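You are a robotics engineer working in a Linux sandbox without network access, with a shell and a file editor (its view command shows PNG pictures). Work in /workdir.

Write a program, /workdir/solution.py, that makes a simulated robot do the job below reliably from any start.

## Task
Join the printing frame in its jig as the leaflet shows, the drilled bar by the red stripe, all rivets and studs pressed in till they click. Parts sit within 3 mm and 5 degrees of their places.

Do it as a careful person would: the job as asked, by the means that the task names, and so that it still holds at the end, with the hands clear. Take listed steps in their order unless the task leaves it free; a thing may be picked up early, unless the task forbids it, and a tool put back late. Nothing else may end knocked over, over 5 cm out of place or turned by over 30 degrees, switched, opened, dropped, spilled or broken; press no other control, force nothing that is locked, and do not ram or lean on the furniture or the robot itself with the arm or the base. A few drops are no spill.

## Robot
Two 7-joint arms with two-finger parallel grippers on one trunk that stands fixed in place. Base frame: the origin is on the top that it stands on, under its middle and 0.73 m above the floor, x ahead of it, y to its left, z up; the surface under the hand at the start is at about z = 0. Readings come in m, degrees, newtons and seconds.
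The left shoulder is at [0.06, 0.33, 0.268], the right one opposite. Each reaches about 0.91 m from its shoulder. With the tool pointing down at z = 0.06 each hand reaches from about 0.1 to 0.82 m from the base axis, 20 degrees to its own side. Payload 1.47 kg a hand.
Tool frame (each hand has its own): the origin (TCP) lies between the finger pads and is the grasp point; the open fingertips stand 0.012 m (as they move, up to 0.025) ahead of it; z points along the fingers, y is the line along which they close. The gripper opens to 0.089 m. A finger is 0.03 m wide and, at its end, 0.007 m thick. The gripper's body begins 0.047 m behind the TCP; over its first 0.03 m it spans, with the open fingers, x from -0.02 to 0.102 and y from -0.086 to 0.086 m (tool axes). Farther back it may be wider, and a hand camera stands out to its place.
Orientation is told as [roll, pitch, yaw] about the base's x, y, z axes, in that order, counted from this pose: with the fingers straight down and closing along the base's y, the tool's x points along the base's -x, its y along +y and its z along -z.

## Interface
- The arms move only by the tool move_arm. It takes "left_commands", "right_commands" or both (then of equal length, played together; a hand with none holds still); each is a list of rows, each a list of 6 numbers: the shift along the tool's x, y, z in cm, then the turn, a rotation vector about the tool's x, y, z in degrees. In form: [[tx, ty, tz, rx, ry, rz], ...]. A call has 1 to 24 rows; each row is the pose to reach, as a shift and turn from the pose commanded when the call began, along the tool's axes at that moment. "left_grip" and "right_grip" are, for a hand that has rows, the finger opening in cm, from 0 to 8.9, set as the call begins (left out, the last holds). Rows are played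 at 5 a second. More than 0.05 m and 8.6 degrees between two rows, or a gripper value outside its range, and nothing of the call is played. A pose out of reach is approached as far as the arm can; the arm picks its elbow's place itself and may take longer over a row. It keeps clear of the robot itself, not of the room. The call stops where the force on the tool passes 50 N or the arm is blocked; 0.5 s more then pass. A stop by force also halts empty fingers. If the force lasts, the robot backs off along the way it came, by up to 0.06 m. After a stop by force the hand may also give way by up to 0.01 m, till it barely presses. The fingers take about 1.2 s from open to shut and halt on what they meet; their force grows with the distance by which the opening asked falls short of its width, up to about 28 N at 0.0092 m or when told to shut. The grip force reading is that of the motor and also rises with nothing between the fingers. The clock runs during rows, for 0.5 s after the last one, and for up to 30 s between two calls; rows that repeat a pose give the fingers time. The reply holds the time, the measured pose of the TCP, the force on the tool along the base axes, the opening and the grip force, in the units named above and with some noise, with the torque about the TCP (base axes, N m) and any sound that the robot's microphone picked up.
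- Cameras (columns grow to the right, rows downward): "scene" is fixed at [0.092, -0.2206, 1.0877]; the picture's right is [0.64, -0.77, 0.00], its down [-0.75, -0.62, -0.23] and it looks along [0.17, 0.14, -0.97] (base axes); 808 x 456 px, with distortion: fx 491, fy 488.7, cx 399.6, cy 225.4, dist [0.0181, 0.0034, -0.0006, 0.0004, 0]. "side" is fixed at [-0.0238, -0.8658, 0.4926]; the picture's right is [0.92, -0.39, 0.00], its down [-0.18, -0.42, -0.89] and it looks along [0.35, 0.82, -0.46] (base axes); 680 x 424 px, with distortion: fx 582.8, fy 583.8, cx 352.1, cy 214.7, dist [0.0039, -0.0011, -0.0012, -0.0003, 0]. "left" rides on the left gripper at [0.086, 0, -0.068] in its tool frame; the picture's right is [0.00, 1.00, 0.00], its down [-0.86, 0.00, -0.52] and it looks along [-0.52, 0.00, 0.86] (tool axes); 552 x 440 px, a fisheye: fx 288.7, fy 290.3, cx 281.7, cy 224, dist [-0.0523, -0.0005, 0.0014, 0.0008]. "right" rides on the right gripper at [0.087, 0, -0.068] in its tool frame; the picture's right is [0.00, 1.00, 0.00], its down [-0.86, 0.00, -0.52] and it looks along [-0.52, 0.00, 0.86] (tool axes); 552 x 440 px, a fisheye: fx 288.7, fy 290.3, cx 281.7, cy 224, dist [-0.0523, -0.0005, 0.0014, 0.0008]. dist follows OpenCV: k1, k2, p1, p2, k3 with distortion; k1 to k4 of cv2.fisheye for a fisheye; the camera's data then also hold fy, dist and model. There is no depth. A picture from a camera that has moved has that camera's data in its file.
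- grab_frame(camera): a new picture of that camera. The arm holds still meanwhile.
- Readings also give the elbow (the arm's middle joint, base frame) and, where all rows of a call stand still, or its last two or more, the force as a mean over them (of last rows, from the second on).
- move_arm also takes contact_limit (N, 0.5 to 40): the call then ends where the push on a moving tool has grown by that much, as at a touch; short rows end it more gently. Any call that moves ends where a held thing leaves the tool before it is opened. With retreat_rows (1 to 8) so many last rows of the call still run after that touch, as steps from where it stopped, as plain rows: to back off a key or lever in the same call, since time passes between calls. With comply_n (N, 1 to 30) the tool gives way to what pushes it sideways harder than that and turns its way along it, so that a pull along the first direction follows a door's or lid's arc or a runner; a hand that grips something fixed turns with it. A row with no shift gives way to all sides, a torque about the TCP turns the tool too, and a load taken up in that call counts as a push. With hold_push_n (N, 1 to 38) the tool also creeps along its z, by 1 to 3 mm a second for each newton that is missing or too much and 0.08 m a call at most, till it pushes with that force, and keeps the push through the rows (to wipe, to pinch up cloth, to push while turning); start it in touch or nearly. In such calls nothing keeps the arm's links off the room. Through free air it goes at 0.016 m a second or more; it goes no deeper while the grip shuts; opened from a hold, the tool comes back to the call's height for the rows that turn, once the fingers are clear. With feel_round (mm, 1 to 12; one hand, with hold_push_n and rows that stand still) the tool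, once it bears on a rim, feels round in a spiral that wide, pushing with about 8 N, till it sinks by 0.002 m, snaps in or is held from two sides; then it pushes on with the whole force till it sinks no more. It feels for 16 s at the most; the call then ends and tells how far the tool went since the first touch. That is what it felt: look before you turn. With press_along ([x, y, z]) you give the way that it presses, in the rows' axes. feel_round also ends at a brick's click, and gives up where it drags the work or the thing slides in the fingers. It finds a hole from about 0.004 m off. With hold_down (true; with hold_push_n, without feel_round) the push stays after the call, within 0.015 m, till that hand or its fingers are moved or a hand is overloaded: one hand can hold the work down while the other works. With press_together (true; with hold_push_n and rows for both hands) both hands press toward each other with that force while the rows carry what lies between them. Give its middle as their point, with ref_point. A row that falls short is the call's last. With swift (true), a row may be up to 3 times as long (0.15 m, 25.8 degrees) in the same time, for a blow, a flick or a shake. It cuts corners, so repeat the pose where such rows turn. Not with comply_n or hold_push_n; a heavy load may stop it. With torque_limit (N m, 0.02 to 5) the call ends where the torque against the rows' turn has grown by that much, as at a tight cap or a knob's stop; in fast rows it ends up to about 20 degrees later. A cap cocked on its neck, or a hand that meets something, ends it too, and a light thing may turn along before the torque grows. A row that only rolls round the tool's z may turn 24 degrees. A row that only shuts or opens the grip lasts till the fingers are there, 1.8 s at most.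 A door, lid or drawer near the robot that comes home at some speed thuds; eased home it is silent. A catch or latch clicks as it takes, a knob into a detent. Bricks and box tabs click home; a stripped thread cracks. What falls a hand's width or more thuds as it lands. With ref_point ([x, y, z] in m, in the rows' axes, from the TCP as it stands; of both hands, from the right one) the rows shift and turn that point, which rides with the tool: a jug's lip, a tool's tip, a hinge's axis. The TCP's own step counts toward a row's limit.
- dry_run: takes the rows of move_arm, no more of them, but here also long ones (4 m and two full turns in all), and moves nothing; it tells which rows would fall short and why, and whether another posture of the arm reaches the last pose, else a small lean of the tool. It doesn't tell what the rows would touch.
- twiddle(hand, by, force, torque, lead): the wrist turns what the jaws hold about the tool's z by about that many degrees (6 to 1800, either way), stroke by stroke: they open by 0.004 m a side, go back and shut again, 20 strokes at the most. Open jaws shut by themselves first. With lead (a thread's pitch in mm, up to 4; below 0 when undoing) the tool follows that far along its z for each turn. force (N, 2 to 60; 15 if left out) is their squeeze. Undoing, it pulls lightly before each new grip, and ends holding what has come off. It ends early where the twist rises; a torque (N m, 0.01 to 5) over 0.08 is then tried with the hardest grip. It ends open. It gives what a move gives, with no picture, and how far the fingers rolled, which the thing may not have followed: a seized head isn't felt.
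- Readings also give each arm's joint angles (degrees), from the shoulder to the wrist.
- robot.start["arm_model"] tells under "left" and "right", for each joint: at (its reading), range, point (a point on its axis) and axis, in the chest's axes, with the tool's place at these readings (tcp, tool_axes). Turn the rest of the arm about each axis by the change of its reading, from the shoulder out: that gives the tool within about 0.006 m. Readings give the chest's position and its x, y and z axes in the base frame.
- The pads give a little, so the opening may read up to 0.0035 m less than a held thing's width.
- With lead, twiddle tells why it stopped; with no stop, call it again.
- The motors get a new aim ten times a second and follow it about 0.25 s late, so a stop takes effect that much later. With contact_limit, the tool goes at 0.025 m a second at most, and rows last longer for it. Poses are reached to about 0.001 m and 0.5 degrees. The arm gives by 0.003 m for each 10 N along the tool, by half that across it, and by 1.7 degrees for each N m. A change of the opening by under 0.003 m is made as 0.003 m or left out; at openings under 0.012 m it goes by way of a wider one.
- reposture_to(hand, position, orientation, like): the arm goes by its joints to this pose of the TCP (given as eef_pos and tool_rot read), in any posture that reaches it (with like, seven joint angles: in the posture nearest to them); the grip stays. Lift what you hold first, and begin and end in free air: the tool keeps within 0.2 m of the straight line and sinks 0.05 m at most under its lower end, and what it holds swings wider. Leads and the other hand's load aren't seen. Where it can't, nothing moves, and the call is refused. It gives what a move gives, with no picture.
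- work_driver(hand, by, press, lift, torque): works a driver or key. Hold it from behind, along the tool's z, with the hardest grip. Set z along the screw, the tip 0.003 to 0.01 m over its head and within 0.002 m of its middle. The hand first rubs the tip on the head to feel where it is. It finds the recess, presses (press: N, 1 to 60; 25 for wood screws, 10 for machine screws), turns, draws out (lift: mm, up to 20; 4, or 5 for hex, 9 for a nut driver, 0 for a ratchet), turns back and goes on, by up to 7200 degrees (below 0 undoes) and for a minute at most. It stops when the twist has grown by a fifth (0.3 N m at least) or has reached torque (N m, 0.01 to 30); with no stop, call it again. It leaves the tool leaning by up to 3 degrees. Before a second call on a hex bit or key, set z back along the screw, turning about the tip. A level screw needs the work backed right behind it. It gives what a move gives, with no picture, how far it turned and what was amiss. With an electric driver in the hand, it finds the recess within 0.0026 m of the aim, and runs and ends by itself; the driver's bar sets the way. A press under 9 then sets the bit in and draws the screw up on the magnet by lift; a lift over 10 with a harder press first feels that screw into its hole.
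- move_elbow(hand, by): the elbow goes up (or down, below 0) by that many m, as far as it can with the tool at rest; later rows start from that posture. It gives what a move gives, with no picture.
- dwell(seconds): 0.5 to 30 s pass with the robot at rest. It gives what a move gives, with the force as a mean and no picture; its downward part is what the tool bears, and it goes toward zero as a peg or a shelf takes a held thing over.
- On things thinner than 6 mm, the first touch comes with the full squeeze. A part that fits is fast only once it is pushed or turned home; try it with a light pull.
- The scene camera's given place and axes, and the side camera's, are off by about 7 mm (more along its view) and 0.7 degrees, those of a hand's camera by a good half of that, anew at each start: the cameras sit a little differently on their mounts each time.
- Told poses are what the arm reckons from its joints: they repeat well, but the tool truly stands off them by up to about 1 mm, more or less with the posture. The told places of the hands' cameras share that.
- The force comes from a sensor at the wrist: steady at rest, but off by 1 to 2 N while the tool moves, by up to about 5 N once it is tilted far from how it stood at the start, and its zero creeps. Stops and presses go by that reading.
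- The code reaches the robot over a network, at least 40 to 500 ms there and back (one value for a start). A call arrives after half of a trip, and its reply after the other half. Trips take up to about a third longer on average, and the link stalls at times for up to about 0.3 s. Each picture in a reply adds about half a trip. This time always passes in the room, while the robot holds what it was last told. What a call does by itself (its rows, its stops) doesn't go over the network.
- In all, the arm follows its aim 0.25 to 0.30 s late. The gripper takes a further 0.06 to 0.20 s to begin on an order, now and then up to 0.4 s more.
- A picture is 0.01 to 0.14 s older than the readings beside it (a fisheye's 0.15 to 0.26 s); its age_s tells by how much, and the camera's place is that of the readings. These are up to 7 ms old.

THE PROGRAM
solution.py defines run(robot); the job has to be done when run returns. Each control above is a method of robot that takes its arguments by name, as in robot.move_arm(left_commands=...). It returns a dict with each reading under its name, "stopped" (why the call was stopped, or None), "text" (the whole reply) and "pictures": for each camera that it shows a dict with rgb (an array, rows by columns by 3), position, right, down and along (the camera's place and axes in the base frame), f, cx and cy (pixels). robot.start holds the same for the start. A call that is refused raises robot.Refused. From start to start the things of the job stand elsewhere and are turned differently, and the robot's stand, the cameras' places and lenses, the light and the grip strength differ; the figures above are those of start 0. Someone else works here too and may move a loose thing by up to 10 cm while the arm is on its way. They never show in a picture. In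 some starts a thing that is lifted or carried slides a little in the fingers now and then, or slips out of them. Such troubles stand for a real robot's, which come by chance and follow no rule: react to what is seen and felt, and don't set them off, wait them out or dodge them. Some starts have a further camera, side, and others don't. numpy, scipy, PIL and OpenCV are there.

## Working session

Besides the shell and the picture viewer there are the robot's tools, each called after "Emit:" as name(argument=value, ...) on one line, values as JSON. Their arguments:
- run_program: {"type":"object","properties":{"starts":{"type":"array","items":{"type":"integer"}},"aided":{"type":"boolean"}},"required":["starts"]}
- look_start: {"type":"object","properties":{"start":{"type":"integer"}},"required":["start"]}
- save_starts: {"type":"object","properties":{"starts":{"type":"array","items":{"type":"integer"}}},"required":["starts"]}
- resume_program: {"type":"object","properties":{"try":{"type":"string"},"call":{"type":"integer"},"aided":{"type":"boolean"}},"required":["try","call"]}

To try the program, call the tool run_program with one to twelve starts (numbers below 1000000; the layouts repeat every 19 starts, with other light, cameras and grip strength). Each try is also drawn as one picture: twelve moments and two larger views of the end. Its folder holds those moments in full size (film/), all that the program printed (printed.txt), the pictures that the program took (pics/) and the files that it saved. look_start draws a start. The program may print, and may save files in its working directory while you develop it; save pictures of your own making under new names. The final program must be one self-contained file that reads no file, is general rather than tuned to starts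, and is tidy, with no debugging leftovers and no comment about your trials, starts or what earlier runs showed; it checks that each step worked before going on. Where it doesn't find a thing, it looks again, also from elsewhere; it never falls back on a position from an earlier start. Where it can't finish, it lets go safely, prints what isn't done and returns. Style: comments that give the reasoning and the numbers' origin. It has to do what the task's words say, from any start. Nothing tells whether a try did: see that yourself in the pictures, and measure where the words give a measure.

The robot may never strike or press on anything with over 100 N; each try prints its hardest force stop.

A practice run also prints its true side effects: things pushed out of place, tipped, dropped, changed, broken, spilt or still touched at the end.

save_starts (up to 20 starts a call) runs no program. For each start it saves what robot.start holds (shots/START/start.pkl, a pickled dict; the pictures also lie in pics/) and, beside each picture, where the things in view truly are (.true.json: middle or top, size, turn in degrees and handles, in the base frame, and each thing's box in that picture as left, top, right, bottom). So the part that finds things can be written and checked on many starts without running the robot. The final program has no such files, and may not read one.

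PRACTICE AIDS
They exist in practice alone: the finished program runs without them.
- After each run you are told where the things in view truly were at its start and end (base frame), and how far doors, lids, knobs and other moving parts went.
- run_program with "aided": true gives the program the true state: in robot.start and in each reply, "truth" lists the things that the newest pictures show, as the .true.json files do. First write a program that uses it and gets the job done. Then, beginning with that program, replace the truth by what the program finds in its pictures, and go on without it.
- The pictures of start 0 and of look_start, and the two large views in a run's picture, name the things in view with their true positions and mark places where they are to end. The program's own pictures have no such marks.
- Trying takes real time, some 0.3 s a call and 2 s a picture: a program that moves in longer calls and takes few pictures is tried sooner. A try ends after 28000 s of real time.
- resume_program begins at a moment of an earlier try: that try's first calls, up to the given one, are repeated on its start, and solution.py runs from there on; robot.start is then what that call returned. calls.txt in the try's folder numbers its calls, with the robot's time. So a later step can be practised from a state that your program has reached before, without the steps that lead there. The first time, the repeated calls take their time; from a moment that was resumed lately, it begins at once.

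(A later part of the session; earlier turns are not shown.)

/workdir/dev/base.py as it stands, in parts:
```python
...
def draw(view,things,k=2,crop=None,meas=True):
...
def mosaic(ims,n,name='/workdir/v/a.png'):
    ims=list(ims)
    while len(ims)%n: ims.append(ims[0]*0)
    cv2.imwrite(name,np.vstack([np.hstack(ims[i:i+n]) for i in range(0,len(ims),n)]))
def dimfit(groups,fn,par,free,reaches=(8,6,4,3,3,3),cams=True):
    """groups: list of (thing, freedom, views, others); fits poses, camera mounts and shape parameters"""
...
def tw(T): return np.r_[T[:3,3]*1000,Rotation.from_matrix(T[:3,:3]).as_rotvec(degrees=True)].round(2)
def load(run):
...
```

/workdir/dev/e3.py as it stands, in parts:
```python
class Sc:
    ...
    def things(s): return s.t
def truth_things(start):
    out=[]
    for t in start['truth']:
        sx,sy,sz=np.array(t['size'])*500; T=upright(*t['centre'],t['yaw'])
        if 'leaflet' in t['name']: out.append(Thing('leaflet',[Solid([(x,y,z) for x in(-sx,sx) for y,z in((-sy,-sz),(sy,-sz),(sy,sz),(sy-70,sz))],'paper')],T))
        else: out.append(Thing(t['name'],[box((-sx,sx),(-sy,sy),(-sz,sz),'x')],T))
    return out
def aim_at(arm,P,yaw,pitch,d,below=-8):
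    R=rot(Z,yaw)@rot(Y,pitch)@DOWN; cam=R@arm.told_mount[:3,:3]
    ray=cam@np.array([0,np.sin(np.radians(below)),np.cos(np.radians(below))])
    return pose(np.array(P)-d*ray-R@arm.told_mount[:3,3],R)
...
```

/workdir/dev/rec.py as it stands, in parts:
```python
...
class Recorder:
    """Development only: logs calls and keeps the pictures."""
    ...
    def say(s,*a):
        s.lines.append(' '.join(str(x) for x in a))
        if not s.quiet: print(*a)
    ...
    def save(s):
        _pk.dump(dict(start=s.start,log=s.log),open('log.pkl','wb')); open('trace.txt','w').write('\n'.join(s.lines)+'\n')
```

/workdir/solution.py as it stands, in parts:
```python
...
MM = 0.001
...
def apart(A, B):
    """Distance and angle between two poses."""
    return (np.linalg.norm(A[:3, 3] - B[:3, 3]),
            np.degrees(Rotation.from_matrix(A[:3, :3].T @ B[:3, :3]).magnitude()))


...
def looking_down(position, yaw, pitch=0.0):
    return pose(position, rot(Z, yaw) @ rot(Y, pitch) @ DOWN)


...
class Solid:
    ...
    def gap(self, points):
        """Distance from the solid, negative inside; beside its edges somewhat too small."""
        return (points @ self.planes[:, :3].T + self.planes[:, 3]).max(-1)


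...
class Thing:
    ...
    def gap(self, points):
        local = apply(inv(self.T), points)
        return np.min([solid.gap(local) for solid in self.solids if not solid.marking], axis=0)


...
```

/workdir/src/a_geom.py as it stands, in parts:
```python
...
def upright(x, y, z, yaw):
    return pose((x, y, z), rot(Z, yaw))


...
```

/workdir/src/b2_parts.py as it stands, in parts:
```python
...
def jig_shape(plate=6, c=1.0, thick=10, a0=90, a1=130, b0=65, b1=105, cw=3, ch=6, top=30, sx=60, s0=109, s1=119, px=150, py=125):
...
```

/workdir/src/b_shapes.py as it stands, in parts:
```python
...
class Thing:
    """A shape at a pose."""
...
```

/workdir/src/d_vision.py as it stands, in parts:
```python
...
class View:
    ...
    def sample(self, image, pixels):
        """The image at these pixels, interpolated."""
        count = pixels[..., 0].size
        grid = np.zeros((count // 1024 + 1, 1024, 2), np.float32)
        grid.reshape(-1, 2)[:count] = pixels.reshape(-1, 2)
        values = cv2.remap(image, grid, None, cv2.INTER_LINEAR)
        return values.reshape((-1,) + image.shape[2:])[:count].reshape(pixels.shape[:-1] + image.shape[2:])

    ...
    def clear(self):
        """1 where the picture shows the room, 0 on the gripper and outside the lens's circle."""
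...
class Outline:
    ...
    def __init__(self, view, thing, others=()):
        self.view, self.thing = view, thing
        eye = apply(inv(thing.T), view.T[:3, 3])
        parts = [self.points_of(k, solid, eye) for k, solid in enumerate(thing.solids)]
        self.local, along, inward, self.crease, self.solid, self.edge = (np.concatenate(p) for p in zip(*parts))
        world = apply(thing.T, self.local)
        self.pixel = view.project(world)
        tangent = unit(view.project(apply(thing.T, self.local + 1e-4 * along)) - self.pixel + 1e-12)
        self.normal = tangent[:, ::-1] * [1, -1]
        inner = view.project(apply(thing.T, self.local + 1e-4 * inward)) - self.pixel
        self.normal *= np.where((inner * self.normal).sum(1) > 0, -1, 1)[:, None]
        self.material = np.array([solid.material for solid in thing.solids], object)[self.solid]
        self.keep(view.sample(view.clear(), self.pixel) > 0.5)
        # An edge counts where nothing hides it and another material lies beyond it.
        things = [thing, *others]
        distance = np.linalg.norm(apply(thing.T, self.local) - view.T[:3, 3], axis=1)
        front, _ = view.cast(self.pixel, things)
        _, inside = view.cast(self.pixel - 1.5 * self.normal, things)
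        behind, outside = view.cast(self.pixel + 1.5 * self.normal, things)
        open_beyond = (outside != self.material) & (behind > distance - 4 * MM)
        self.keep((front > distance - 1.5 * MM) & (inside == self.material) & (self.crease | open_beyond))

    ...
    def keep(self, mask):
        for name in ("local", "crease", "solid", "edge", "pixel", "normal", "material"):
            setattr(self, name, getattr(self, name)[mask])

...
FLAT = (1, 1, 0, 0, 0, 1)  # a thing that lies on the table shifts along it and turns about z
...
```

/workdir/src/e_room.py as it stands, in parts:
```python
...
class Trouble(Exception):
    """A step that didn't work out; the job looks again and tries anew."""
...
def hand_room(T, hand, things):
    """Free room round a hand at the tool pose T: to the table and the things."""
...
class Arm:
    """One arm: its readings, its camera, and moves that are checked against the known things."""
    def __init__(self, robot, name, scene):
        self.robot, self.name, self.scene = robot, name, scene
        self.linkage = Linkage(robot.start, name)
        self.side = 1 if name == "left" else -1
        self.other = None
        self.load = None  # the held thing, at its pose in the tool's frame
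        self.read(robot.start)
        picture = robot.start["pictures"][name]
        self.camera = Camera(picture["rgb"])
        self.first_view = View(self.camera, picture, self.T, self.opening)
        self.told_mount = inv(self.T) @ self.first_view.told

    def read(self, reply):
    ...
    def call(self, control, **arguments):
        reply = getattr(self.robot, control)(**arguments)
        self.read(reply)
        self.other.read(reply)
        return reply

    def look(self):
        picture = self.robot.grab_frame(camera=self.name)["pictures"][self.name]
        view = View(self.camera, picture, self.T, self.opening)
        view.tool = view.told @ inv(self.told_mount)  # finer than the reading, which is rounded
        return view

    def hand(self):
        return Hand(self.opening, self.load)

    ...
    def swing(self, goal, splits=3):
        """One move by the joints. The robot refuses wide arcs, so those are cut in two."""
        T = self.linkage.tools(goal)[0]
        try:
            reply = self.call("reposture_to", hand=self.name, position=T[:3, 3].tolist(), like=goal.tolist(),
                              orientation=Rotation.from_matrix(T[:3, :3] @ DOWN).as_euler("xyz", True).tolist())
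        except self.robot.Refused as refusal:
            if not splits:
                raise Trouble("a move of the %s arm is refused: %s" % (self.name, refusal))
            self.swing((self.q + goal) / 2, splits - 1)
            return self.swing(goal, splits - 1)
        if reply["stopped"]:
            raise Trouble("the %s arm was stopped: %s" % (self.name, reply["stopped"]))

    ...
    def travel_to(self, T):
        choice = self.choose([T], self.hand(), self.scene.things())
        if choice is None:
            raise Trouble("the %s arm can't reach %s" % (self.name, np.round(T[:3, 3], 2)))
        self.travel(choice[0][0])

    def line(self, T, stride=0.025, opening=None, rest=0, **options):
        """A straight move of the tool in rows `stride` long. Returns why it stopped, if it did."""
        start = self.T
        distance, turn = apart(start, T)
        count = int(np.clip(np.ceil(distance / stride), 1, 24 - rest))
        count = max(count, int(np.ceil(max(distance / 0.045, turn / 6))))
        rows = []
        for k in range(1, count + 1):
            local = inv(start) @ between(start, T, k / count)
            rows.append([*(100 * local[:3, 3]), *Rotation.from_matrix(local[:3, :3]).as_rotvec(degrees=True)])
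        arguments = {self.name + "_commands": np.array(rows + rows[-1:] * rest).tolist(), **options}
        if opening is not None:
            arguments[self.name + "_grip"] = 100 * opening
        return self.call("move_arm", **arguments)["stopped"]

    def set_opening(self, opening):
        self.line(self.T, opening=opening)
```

```bash
cd /workdir && cut -c1-330 runs/006_start0/printed.txt | head -95
```

```text
  [1 repo r t=3/2 p=[320.0, -500.0, 249.7] r=[0.1, 0.1, -60.1] F=[0.0, 0.2, 0.1] w=88.8/0 q=[-9, -35, -20, 143, -12, 71, -142] dq=1  ]
  [2 repo l t=4/3 p=[347.7, -11.6, 236.6] r=[-0.2, 19.8, -0.1] F=[0.1, -0.1, 0.2] w=88.8/0 q=[26, 7, 18, 107, 12, 81, -140] dq=1  ]
  [3 picture 0 left]
  [4 repo l t=12/9 p=[315.1, -52.5, 206.5] r=[-0.2, 20.1, -80.1] F=[0.1, 0.2, -0.1] w=88.8/0 q=[72, 15, -14, 101, -4, 84, 159] dq=2  ]
  [5 picture 1 left]
  [6 repo l t=15/12 p=[339.0, -5.1, 208.9] r=[0.0, 0.1, -169.9] F=[0.2, 0.0, -0.3] w=88.8/0 q=[30, -6, 19, 126, 2, 59, 59] dq=1  ]
  [7 picture 2 left]
  [8 repo l t=19/16 p=[315.4, 29.9, 207.3] r=[0.0, 20.0, 80.1] F=[0.0, -0.2, -0.2] w=88.8/0 q=[37, -21, 5, 145, 26, 48, -74] dq=2  ]
  [9 picture 3 left]
  [10 repo l t=22/18 p=[231.2, -76.6, 186.2] r=[-0.2, -20.0, 40.0] F=[-0.2, 0.0, -0.1] w=88.8/0 q=[22, 6, 55, 120, -25, 68, -51] dq=0  ]
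  [11 picture 4 left]
T the left arm can't reach [ 0.4  -0.09  0.17]
  [12 move l t=24/20 p=[231.3, -76.1, 185.5] r=[-0.1, -20.0, 40.1] F=[0.0, 0.1, -0.2] w=25.6/0 q=[22, 6, 55, 120, -24, 68, -51] {'left_grip': 2.6} ]
  [13 picture 5 left]
  [14 move l t=26/22 p=[231.2, -76.1, 185.5] r=[-0.1, -20.0, 40.1] F=[0.0, 0.1, -0.2] w=0.0/22 q=[22, 6, 55, 120, -24, 68, -51] {'left_grip': 0.0} ]
  [15 picture 6 left]
  [16 repo l t=30/25 p=[307.9, 18.7, 99.5] r=[-0.1, -0.2, -60.2] F=[0.3, 0.0, -0.1] w=0.0/23 q=[-39, 41, 93, 138, -51, 57, -151] dq=1  ]
  [17 move l t=31/27 p=[307.8, 19.3, 45.1] r=[0.0, 0.2, -59.6] F=[0.1, 0.1, -0.1] w=0.0/23 q=[-30, 42, 80, 139, -58, 50, -147]  ]
  precise [-0.2  0.3  0.1]
  [18 move l t=32/28 p=[308.0, 19.5, 45.4] r=[0.0, 0.1, -60.1] F=[0.3, 0.1, -0.2] w=0.0/22 q=[-30, 42, 80, 139, -58, 50, -147]  ]
  precise [0.  0.5 0.4]
  [19 move l t=34/29 p=[308.8, 18.8, 45.2] r=[0.0, 0.1, -60.1] F=[0.3, 0.0, -0.2] w=0.0/23 q=[-30, 42, 80, 139, -58, 50, -147]  ]
  precise [ 0.8 -0.2  0.2]
  [20 move l t=34/30 p=[307.4, 19.0, 45.1] r=[0.0, 0.1, -60.1] F=[0.5, 0.2, 0.0] w=0.0/23 q=[-30, 42, 80, 139, -58, 50, -147]  ]
  [21 move l t=37/32 p=[307.4, 18.5, 36.4] r=[0.1, -0.3, -60.1] F=[0.3, 0.4, 0.2] w=0.0/23 q=[-29, 42, 78, 139, -60, 49, -146] {'contact_limit': 3} stopped in row 9 (left hand): the force on the tool changed by as much as was asked; the commanded pose now lies on the row's line, as far along as the tool got]
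  [22 move l t=39/34 p=[307.5, 18.5, 36.4] r=[0.1, -0.4, -60.1] F=[0.3, 0.3, 0.1] w=0.0/23 q=[-29, 42, 78, 140, -60, 49, -146]  ]
  [23 move l t=40/35 p=[308.3, 19.5, 100.5] r=[0.1, -0.1, -60.1] F=[0.2, 0.0, -0.2] w=0.0/23 q=[-39, 40, 93, 138, -51, 57, -151]  ]
  [24 repo l t=43/38 p=[283.1, -48.1, 89.9] r=[-1.7, -34.9, -46.0] F=[0.3, 0.1, -0.1] w=0.0/23 q=[-10, 6, 62, 145, -115, 6, -64] dq=1  ]
  [25 repo l t=45/40 p=[407.7, -102.4, 263.8] r=[20.3, -49.5, -76.9] F=[0.4, 0.2, -0.6] w=0.0/22 q=[-14, 0, 54, 124, -114, -9, -89] dq=14  ]
  [26 repo l t=47/42 p=[139.7, 169.8, 100.1] r=[-0.1, -0.2, -60.0] F=[-0.2, 0.1, 0.1] w=0.0/23 q=[6, -23, 45, 157, -156, -42, -30] dq=0  ]
  [27 move l t=48/43 p=[139.9, 170.0, 44.3] r=[0.1, 0.3, -59.9] F=[0.3, 0.1, 0.1] w=0.0/23 q=[-6, -9, 62, 158, -163, -28, -19]  ]
  precise [-0.1  0.  -0.7]
  [28 move l t=50/44 p=[140.9, 170.6, 45.8] r=[0.2, -0.2, -60.0] F=[0.2, 0.0, -0.1] w=0.0/22 q=[-4, -10, 60, 158, -161, -28, -22]  ]
  precise [0.9 0.6 0.8]
  [29 move l t=51/45 p=[139.7, 170.1, 44.5] r=[-0.4, 0.2, -60.0] F=[0.2, 0.2, -0.1] w=0.0/23 q=[-5, -9, 61, 158, -162, -28, -20]  ]
  precise [-0.3  0.1 -0.5]
  [30 move l t=52/46 p=[139.7, 169.9, 45.6] r=[0.2, -0.2, -60.0] F=[0.2, 0.4, -0.1] w=0.0/23 q=[-4, -10, 60, 158, -161, -28, -21]  ]
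  [31 move l t=56/50 p=[140.2, 169.9, 24.6] r=[0.1, 0.2, -60.0] F=[0.5, 0.1, 0.6] w=0.0/23 q=[-33, -14, 84, 160, -147, -25, -40] {'contact_limit': 3} stopped in row 20 (left hand): the force on the tool changed by as much as was asked; the commanded pose now lies on the row's line, as far along as the tool got]
  [32 move l t=58/51 p=[140.1, 169.9, 24.6] r=[0.1, 0.2, -60.0] F=[0.3, 0.2, 0.4] w=0.0/23 q=[-32, -14, 84, 160, -147, -25, -40]  ]
  [33 move l t=60/53 p=[139.9, 170.0, 100.1] r=[-0.1, -0.2, -60.1] F=[0.3, 0.0, 0.0] w=0.0/23 q=[-5, -29, 51, 158, -148, -45, -41]  ]
  [34 move l t=62/54 p=[139.8, 170.1, 99.8] r=[-0.1, -0.2, -60.1] F=[0.3, 0.1, -0.3] w=87.6/0 q=[-5, -29, 51, 158, -148, -45, -41] {'left_grip': 8.8} ]
  [35 repo l t=66/57 p=[358.5, 279.6, 286.6] r=[0.1, 20.1, -0.2] F=[0.1, 0.1, 0.0] w=87.6/0 q=[32, -18, -21, 123, -2, 94, -167] dq=2  ]
  [36 picture 7 left]
  [37 repo l t=73/62 p=[320.0, 239.9, 256.8] r=[0.1, 20.1, -89.8] F=[0.1, 0.3, -0.1] w=87.6/0 q=[16, -33, 14, 142, -10, 80, 120] dq=0  ]
  [38 picture 8 left]
  [39 repo l t=79/67 p=[320.1, 320.1, 256.8] r=[-0.1, 20.0, 89.9] F=[0.1, 0.1, -0.1] w=87.6/0 q=[-12, -42, -2, 148, 18, 79, -108] dq=1  ]
  [40 picture 9 left]
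  [41 repo l t=85/71 p=[399.6, 306.1, 152.5] r=[0.2, 10.0, -90.0] F=[0.2, 0.2, 0.0] w=87.6/0 q=[-1, -18, 10, 149, -9, 51, 104] dq=3  ]
  [42 picture 10 left]
  [43 repo l t=87/74 p=[269.1, 306.4, 152.5] r=[0.3, 10.1, -90.1] F=[0.2, -0.1, 0.1] w=87.6/0 q=[11, -52, 6, 170, -6, 64, 107] dq=2  ]
  [44 picture 11 left]
  [45 repo l t=90/76 p=[359.6, 238.5, 153.4] r=[0.0, 9.8, -150.3] F=[0.0, 0.2, -0.1] w=87.6/0 q=[20, -30, 1, 160, -10, 45, 57] dq=1  ]
  [46 picture 12 left]
  [47 repo l t=92/79 p=[329.3, 330.0, 300.1] r=[-0.1, -0.2, -59.6] F=[0.4, 0.2, -0.2] w=87.6/0 q=[-9, -42, 6, 140, 4, 82, 116] dq=0  ]
  [48 repo r t=95/80 p=[347.3, -10.4, 235.9] r=[-0.1, 19.9, -0.1] F=[0.3, 0.0, 0.4] w=88.8/0 q=[30, 4, 12, 110, 12, 81, -142] dq=6  ]
  [49 picture 13 right]
  [50 repo r t=102/86 p=[315.1, 30.1, 205.9] r=[-0.1, 19.8, 80.1] F=[0.0, 0.3, 0.2] w=88.8/0 q=[71, 11, -13, 106, -5, 82, 159] dq=1  ]
  [51 picture 14 right]
  [52 repo r t=106/89 p=[338.6, -16.5, 207.4] r=[0.1, 0.0, 170.0] F=[0.0, 0.1, 0.2] w=88.8/0 q=[40, -8, 8, 129, 1, 59, 57] dq=2  ]
  [53 picture 15 right]
  [54 repo r t=110/92 p=[315.5, -51.8, 206.3] r=[-0.2, 20.1, -80.1] F=[0.0, 0.0, 0.0] w=88.8/0 q=[37, -23, 2, 147, 25, 49, -76] dq=1  ]
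  [55 picture 16 right]
  [56 repo r t=113/95 p=[231.0, 53.4, 185.1] r=[0.2, -19.9, -40.0] F=[0.2, -0.2, 0.2] w=88.8/0 q=[30, -1, 45, 125, -19, 65, -56] dq=5  ]
  [57 picture 17 right]
T the right arm can't reach [0.4  0.07 0.17]
  [58 move r t=115/97 p=[230.9, 53.8, 184.8] r=[0.1, -19.9, -40.0] F=[0.2, 0.2, 0.2] w=26.0/0 q=[30, -1, 45, 125, -19, 65, -56] {'right_grip': 2.6} ]
  [59 picture 18 right]
  [60 move r t=117/99 p=[230.9, 53.8, 184.8] r=[0.1, -19.9, -40.0] F=[0.3, -0.1, 0.3] w=0.0/23 q=[30, -1, 45, 125, -19, 65, -56] {'right_grip': 0.0} ]
  [61 picture 19 right]
  [62 repo r t=119/101 p=[230.8, 53.4, 234.9] r=[0.2, -19.9, -40.1] F=[0.2, 0.2, 0.5] w=0.0/23 q=[30, -5, 44, 120, -15, 72, -60] dq=1  ]
  [63 repo r t=124/105 p=[307.9, -41.3, 150.1] r=[0.0, 0.1, 60.1] F=[0.1, 0.1, 0.3] w=0.0/23 q=[-14, -23, 62, 141, 25, 53, 150] dq=0  ]
  [64 repo r t=125/107 p=[307.8, -41.0, 100.3] r=[0.0, -0.1, 60.2] F=[0.1, 0.2, 0.3] w=0.0/22 q=[-22, -14, 72, 145, 20, 41, 154] dq=1  ]
  [65 move r t=127/108 p=[308.1, -41.0, 44.1] r=[0.1, 0.1, 60.0] F=[0.0, 0.0, 0.0] w=0.0/23 q=[-61, -13, 113, 146, 23, 31, 152]  ]
  precise [ 0.1 -0.  -0.9]
  [66 move r t=128/109 p=[308.4, -41.5, 45.3] r=[0.1, 0.0, 59.9] F=[0.1, 0.0, 0.2] w=0.0/23 q=[-60, -12, 112, 147, 23, 31, 153]  ]
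  precise [ 0.4 -0.5  0.3]
  [67 move r t=129/109 p=[307.8, -40.8, 45.4] r=[0.1, 0.0, 60.0] F=[0.2, 0.0, 0.2] w=0.0/22 q=[-60, -12, 112, 146, 23, 31, 153]  ]
  precise [-0.2  0.2  0.4]
  [68 move r t=130/110 p=[307.5, -40.9, 45.3] r=[-0.3, 0.2, 59.9] F=[0.2, -0.1, -0.5] w=0.0/22 q=[-60, -13, 112, 146, 22, 31, 153]  ]
  [69 move r t=133/113 p=[307.8, -40.2, 36.5] r=[-0.4, 0.2, 60.0] F=[0.0, 0.0, 0.3] w=0.0/22 q=[-63, -15, 116, 146, 26, 30, 150] {'contact_limit': 3} stopped in row 10 (right hand): the force on the tool changed by as much as was asked; the commanded pose now lies on the row's line, as far along as the tool got]
  [70 move r t=134/114 p=[307.8, -40.2, 36.5] r=[-0.4, 0.2, 60.0] F=[0.1, 0.0, 0.4] w=0.0/22 q=[-63, -15, 116, 146, 26, 30, 150]  ]
  [71 move r t=136/115 p=[307.9, -42.2, 99.9] r=[0.0, -0.3, 60.0] F=[0.7, 0.5, 0.1] w=0.0/23 q=[-23, -16, 73, 145, 23, 42, 152]  ]
  [72 repo r t=141/120 p=[139.8, -170.0, 99.9] r=[-0.1, 0.0, 59.8] F=[0.1, 0.1, 0.2] w=0.0/23 q=[-29, -58, 63, 164, -124, -66, -73] dq=5  ]
  [73 move r t=143/122 p=[139.6, -169.6, 45.1] r=[0.1, -0.1, 60.2] F=[0.0, 0.0, 0.2] w=0.0/23 q=[-29, -35, 72, 165, -125, -42, -67]  ]
  precise [-0.4  0.4  0.1]
  [74 move r t=144/123 p=[140.5, -170.6, 45.2] r=[0.1, -0.2, 60.2] F=[0.0, -0.1, 0.1] w=0.0/23 q=[-29, -35, 72, 165, -125, -42, -68]  ]
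  precise [ 0.5 -0.6  0.2]
  [75 move r t=145/124 p=[140.0, -169.2, 44.3] r=[-0.2, 0.5, 59.7] F=[0.0, -0.1, 0.2] w=0.0/22 q=[-30, -36, 74, 164, -125, -42, -66]  ]
  precise [ 0.   0.8 -0.7]
  [76 move r t=146/125 p=[140.1, -170.8, 45.2] r=[0.2, -0.2, 60.2] F=[0.1, 0.1, 0.2] w=0.0/22 q=[-26, -30, 71, 164, -130, -38, -62]  ]
  [77 move r t=152/129 p=[140.3, -169.8, 24.4] r=[-0.2, 0.0, 60.1] F=[0.0, 0.2, 0.8] w=0.0/22 q=[-32, -19, 80, 162, -136, -28, -53] {'contact_limit': 3} stopped in row 21 (right hand): the force on the tool changed by as much as was asked; the commanded pose now lies on the row's line, as far along as the tool got]
  [78 move r t=153/131 p=[140.3, -169.9, 24.4] r=[-0.2, 0.0, 60.1] F=[0.1, 0.0, 0.4] w=0.0/23 q=[-32, -19, 80, 162, -136, -28, -53]  ]
  [79 move r t=155/132 p=[139.4, -170.0, 100.5] r=[0.2, -0.2, 59.6] F=[0.3, -0.1, 0.0] w=0.0/23 q=[-12, -35, 55, 160, -141, -49, -50]  ]
  [80 move r t=157/134 p=[139.1, -170.1, 100.3] r=[0.3, -0.2, 59.6] F=[0.1, 0.0, 0.1] w=88.3/0 q=[-12, -35, 55, 160, -141, -49, -50] {'right_grip': 8.8} ]
  [81 repo r t=161/136 p=[374.5, -347.8, 282.7] r=[-0.2, 20.0, 0.0] F=[-0.2, 0.0, 0.0] w=88.3/0 q=[75, -38, -60, 120, -24, 101, -154] dq=1  ]
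```

```bash
cd /workdir && cat > dev/t4.py <<'E'
exec(open('/workdir/dev/base.py').read())
st,C,V=load('006')
tr={t['name']:t for t in st['truth']}
t=tr['frame jig']; par=dict(plate=12,c=1.0,thick=10,a0=93,a1=129,b0=68,b1=104,cw=3,ch=6,top=30,sx=70,s0=111,s1=121,px=150,py=125)
J=Thing('jig',jig_shape(**par),upright(*t['centre'][:2],0,t['yaw']))
vs=[V[i] for i in (0,1,2,3,4,13,14,15,16,17)]
par=dimfit([(J,FLAT,vs,[])],jig_shape,par,['c','thick','a0','a1','b0','b1','cw','ch','top','sx','s0','s1','px','py'])
print(tw(J.T),t['centre'],t['yaw']); print([tw(c.mount) for c in C.values()])
mosaic([draw(v,[J],2) for v in (V[0],V[5],V[15],V[19])],2)
E
python3 dev/t4.py
```

```text
hits 0.72 {'plate': 12.0, 'c': 1.47, 'thick': 9.95, 'a0': 93.82, 'a1': 129.22, 'b0': 68.67, 'b1': 104.11, 'cw': 2.39, 'ch': 4.66, 'top': 29.69, 'sx': 70.43, 's0': 111.26, 's1': 121.71, 'px': 150.06, 'py': 125.02}
[308.04 -10.93   0.    -0.    -0.   -90.2 ] [0.308, -0.011, 0.015] -90.0
[array([ 0.48, -2.69, -4.72, -0.59,  0.08,  0.36]), array([-0.13,  2.56, -3.58, -0.21,  0.17, -0.11])]
```

View /workdir/v/a.png

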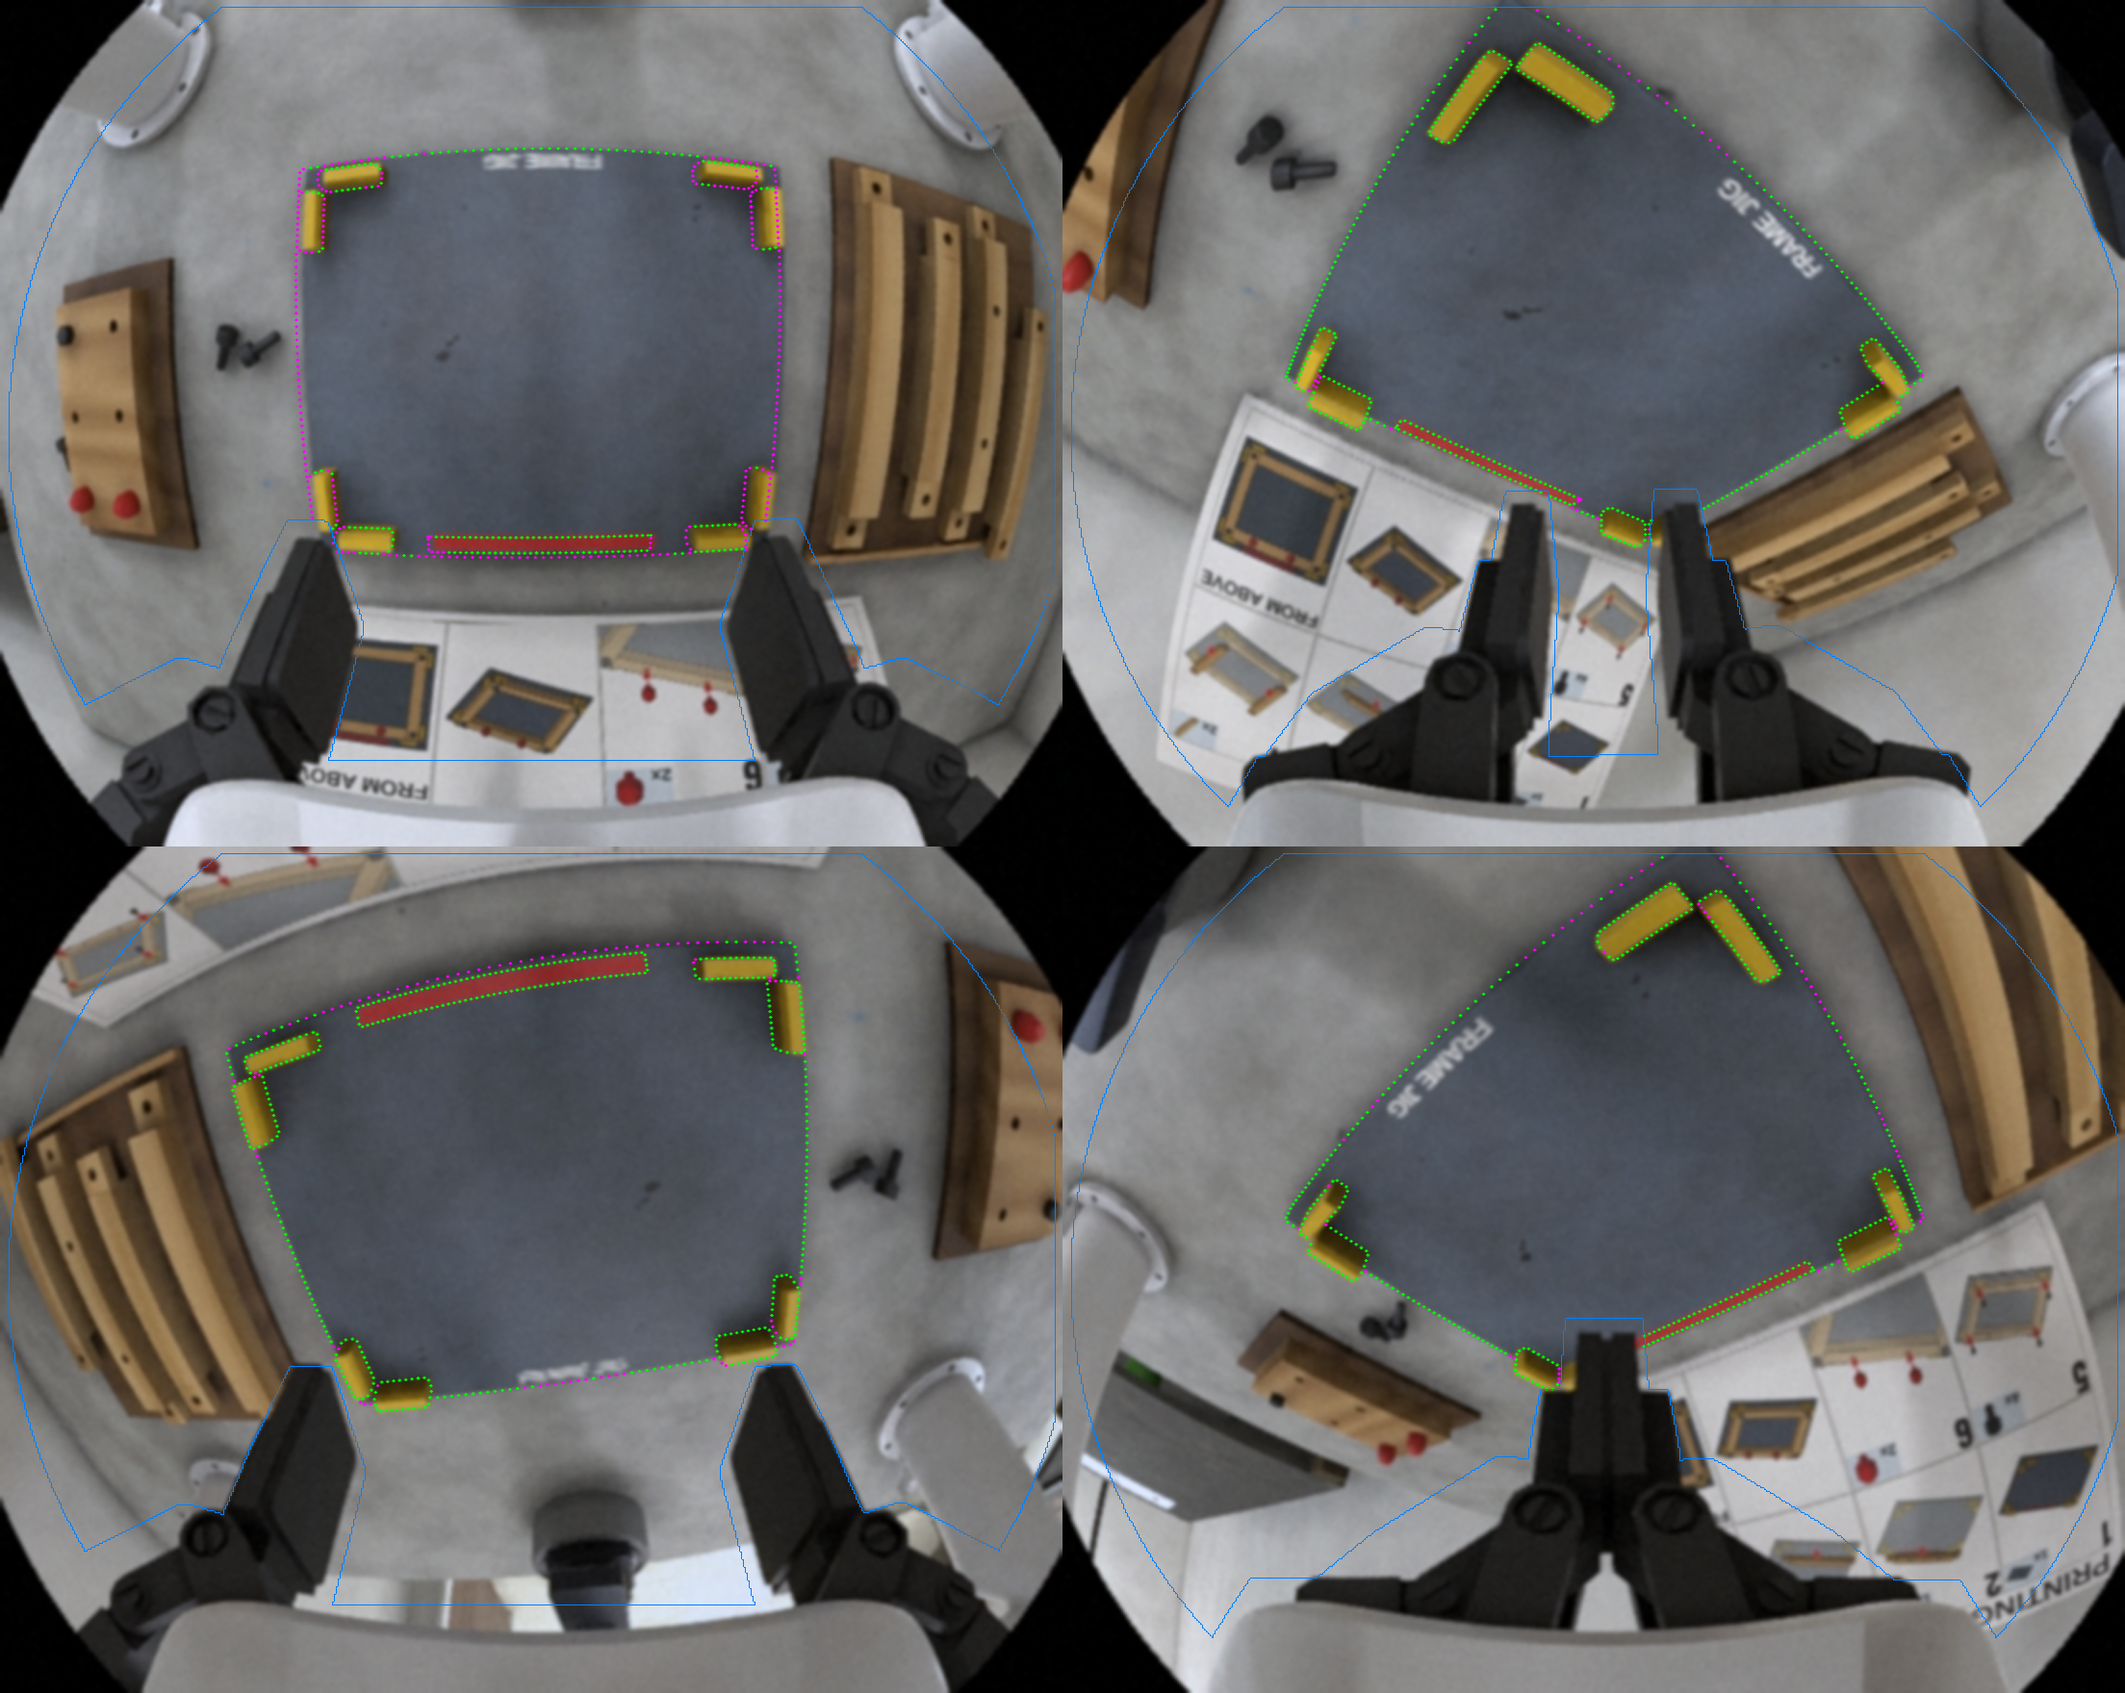

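```bash
cd /workdir && cat > dev/t4.py <<'E'
exec(open('/workdir/dev/base.py').read())
st,C,V=load('006')
D=pickle.load(open('/workdir/runs/006_start0/log.pkl','rb')); print([l['pic'].get('age_s') for l in D['log']][:12], D['log'][0]['pic'].keys())
ims=[cv2.resize(np.clip(V[i].colour[:,:,::-1]*170,0,255).astype(np.uint8),None,fx=1.8,fy=1.8,interpolation=cv2.INTER_CUBIC)[:600] for i in (10,11,24,33)]
mosaic(ims,2)
E
python3 dev/t4.py
```

```text
[0.234, 0.231, 0.226, 0.235, 0.237, 0.233, 0.215, 0.23, 0.22, 0.218, 0.213, 0.225] dict_keys(['position', 'right', 'down', 'along', 'f', 'cx', 'cy', 'fy', 'dist', 'model', 'age_s', 'rgb'])
```

View /workdir/v/a.png

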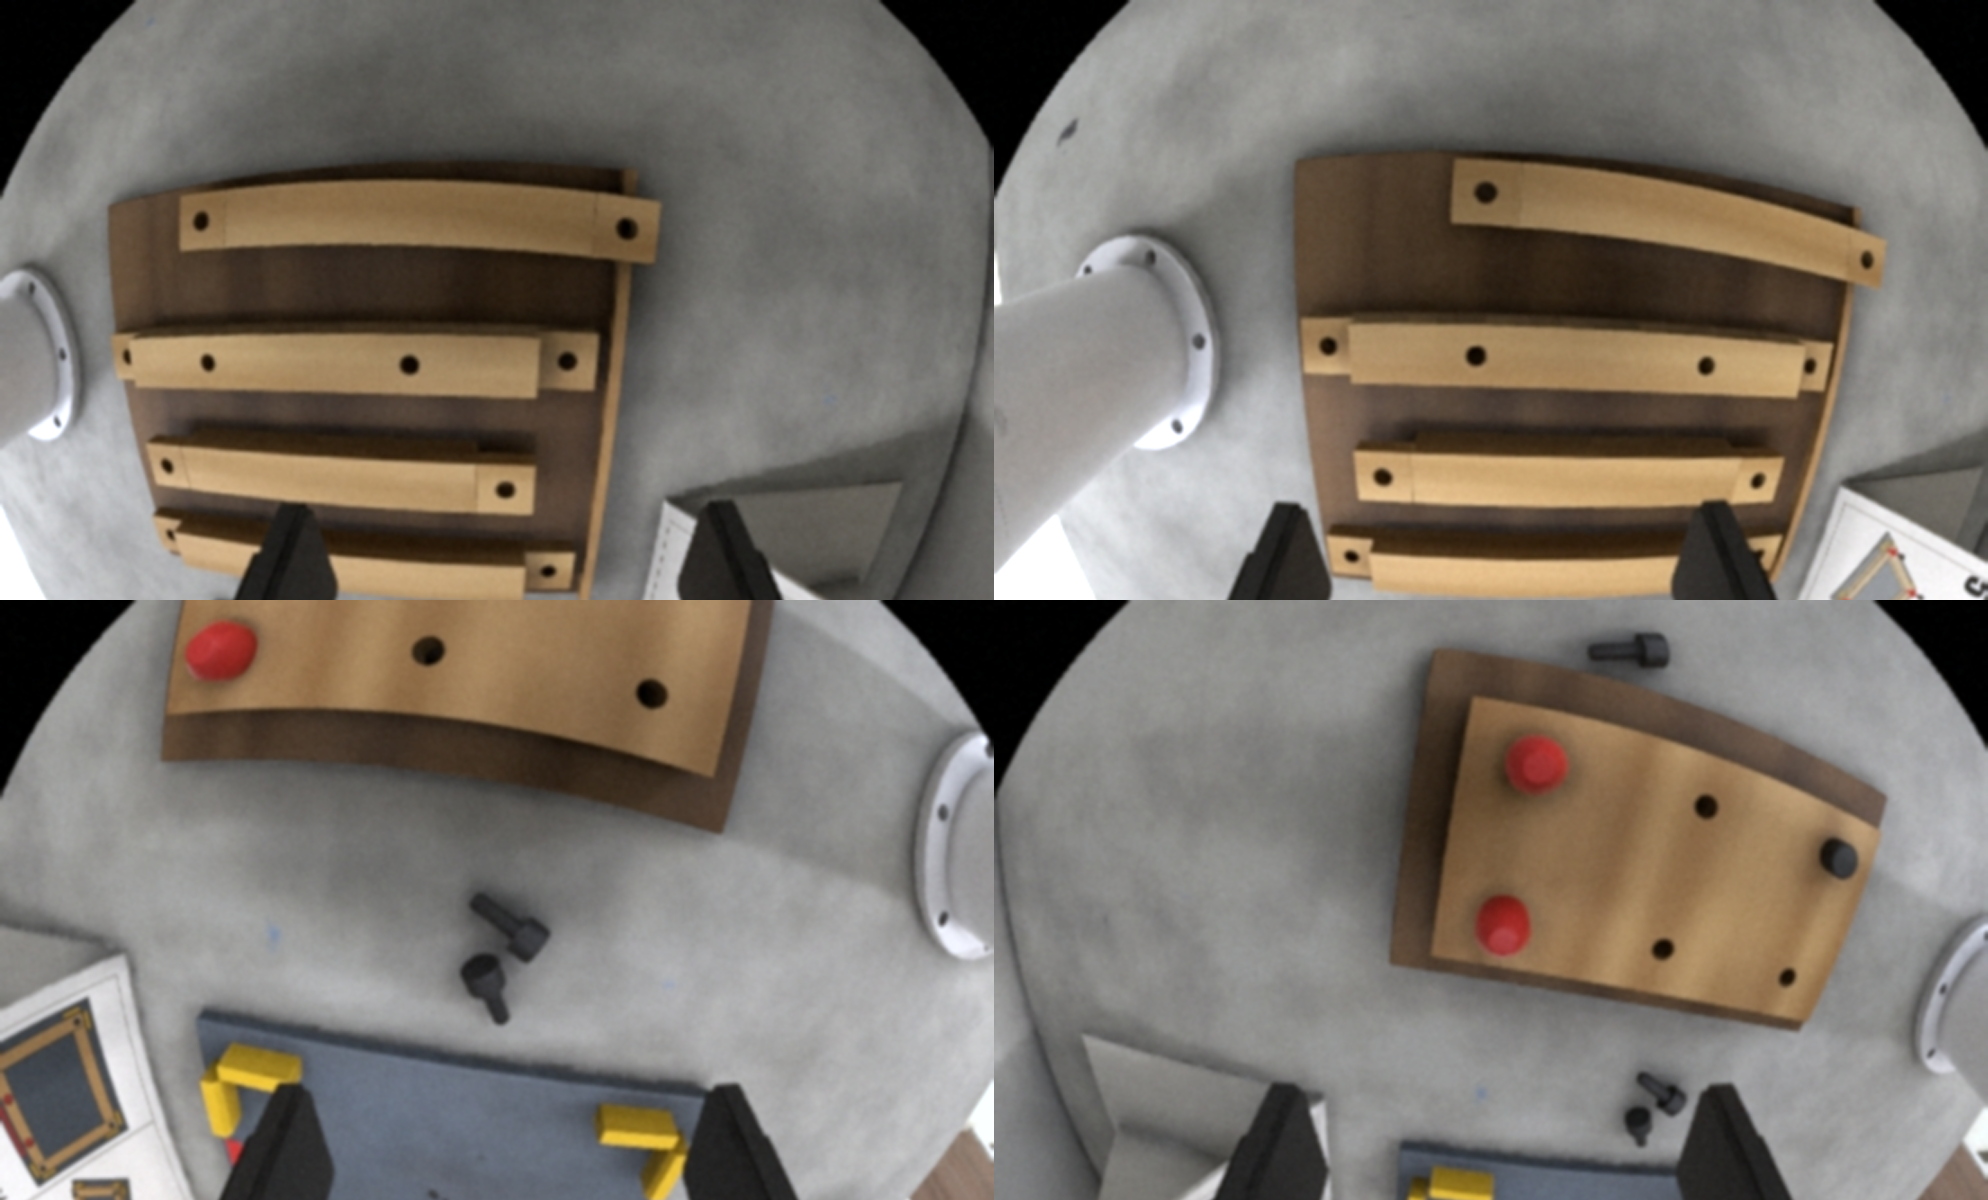

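```bash
cd /workdir && git init -q . 2>/dev/null; printf 'runs\nshots\nv\npics\nstart0\n' > .gitignore; python3 - <<'E'
import re
p='src/e_room.py'; s=open(p).read()
s=s.replace("""        self.read(robot.start)
        picture""","""        self.read(robot.start)
        self.aim = self.T  # the commanded pose, from which rows are counted
        picture""")
s=s.replace("""    def look(self):
        picture""","""    def look(self):
        self.call("dwell", seconds=0.5)  # a picture is up to 0.26 s old, and the arm swings out first
        picture""")
s=s.replace("""        if reply["stopped"]:
            raise Trouble("the %s arm was""","""        self.aim = self.T if reply["stopped"] else T
        if reply["stopped"]:
            raise Trouble("the %s arm was""")
s=s.replace("start = self.T\n        distance","start = self.aim\n        distance")
s=s.replace("""        return self.call("move_arm", **arguments)["stopped"]
""","""        stopped = self.call("move_arm", **arguments)["stopped"]
        self.aim = self.T if stopped or apart(self.T, T)[0] > 3 * MM else T
        return stopped
""")
s=s.replace("self.line(self.T, opening=opening)","self.line(self.aim, opening=opening)")
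open(p,'w').write(s)
p='src/d_vision.py'; s=open(p).read()
s=s.replace("""        self.keep(view.sample(view.clear(), self.pixel) > 0.5)
""","""        seam = np.zeros(len(world), bool)
        for k, solid in enumerate(thing.solids):
            seam |= (self.solid != k) & (self.material == solid.material) & (solid.gap(self.local) < 0.05 * MM)
        self.keep(~seam & (view.sample(view.clear(), self.pixel) > 0.5))
""")
open(p,'w').write(s)
E
cat > dev/e4.py <<'E'
def go(robot):
    sc=Sc(truth_things(robot.start)); tr={t['name']:t for t in robot.start['truth']}
    L,R=Arm(robot,'left',sc),Arm(robot,'right',sc); L.other,R.other=R,L
    J=np.array(tr['frame jig']['centre'])*[1,1,0]
    def shot(a,T):
        try:
            if hand_room(T,a.hand(),sc.things())<0.015: robot.say('tight'); return
            a.travel_to(T); a.look()
        except Trouble as e: robot.say('T',e)
    R.travel_to(looking_down((0.32,-0.50,0.25),-60))
    for a in (L,R):
        for yaw,pitch,d in ((0,20,0.36),(40,-20,0.3),(90,20,0.3),(180,0,0.3),(-100,20,0.3)):
            shot(a,aim_at(a,J,yaw*a.side,pitch,d))
        if a is L:
            B=np.array([0.32,0.29,0.02])
            for P,yaw,pitch,d in ((B,-90,20,0.38),(B,180,10,0.33),(B,90,20,0.38)): shot(a,aim_at(a,P,yaw,pitch,d))
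            for t in [t for t in robot.start['truth'] if 'bar' in t['name']]:
                if t['name']=='drilled long bar' or t['name']=='short bar':
                    for yaw in (110,-160): shot(a,aim_at(a,t['centre'],yaw,10,0.22))
            a.travel_to(looking_down((0.33,0.33,0.3),100))
        else:
            B=np.array([0.32,-0.35,0.02])
            for yaw,pitch,d in ((90,20,0.38),(180,10,0.33),(-90,20,0.38)): shot(a,aim_at(a,B,yaw,pitch,d))
            ps=[t for t in robot.start['truth'] if 'push' in t['name']]+[t for t in robot.start['truth'] if 'stud' in t['name']][:1]
            for t in ps:
                for yaw,pitch in ((110,-10),(180,-15),(250,-10)): shot(a,aim_at(a,t['centre'],yaw,pitch,0.19))
            a.set_opening(0.026); a.look(); a.set_opening(0.016); a.look()
def run(robot):
    robot=Recorder(robot,True)
    try: go(robot)
    finally: robot.save()
E
cat src/[a-y]*.py dev/rec.py dev/e3.py dev/e4.py > solution.py; git add -A >/dev/null; git commit -qm wip
```

```text
bash: git: command not found
bash: git: command not found
```

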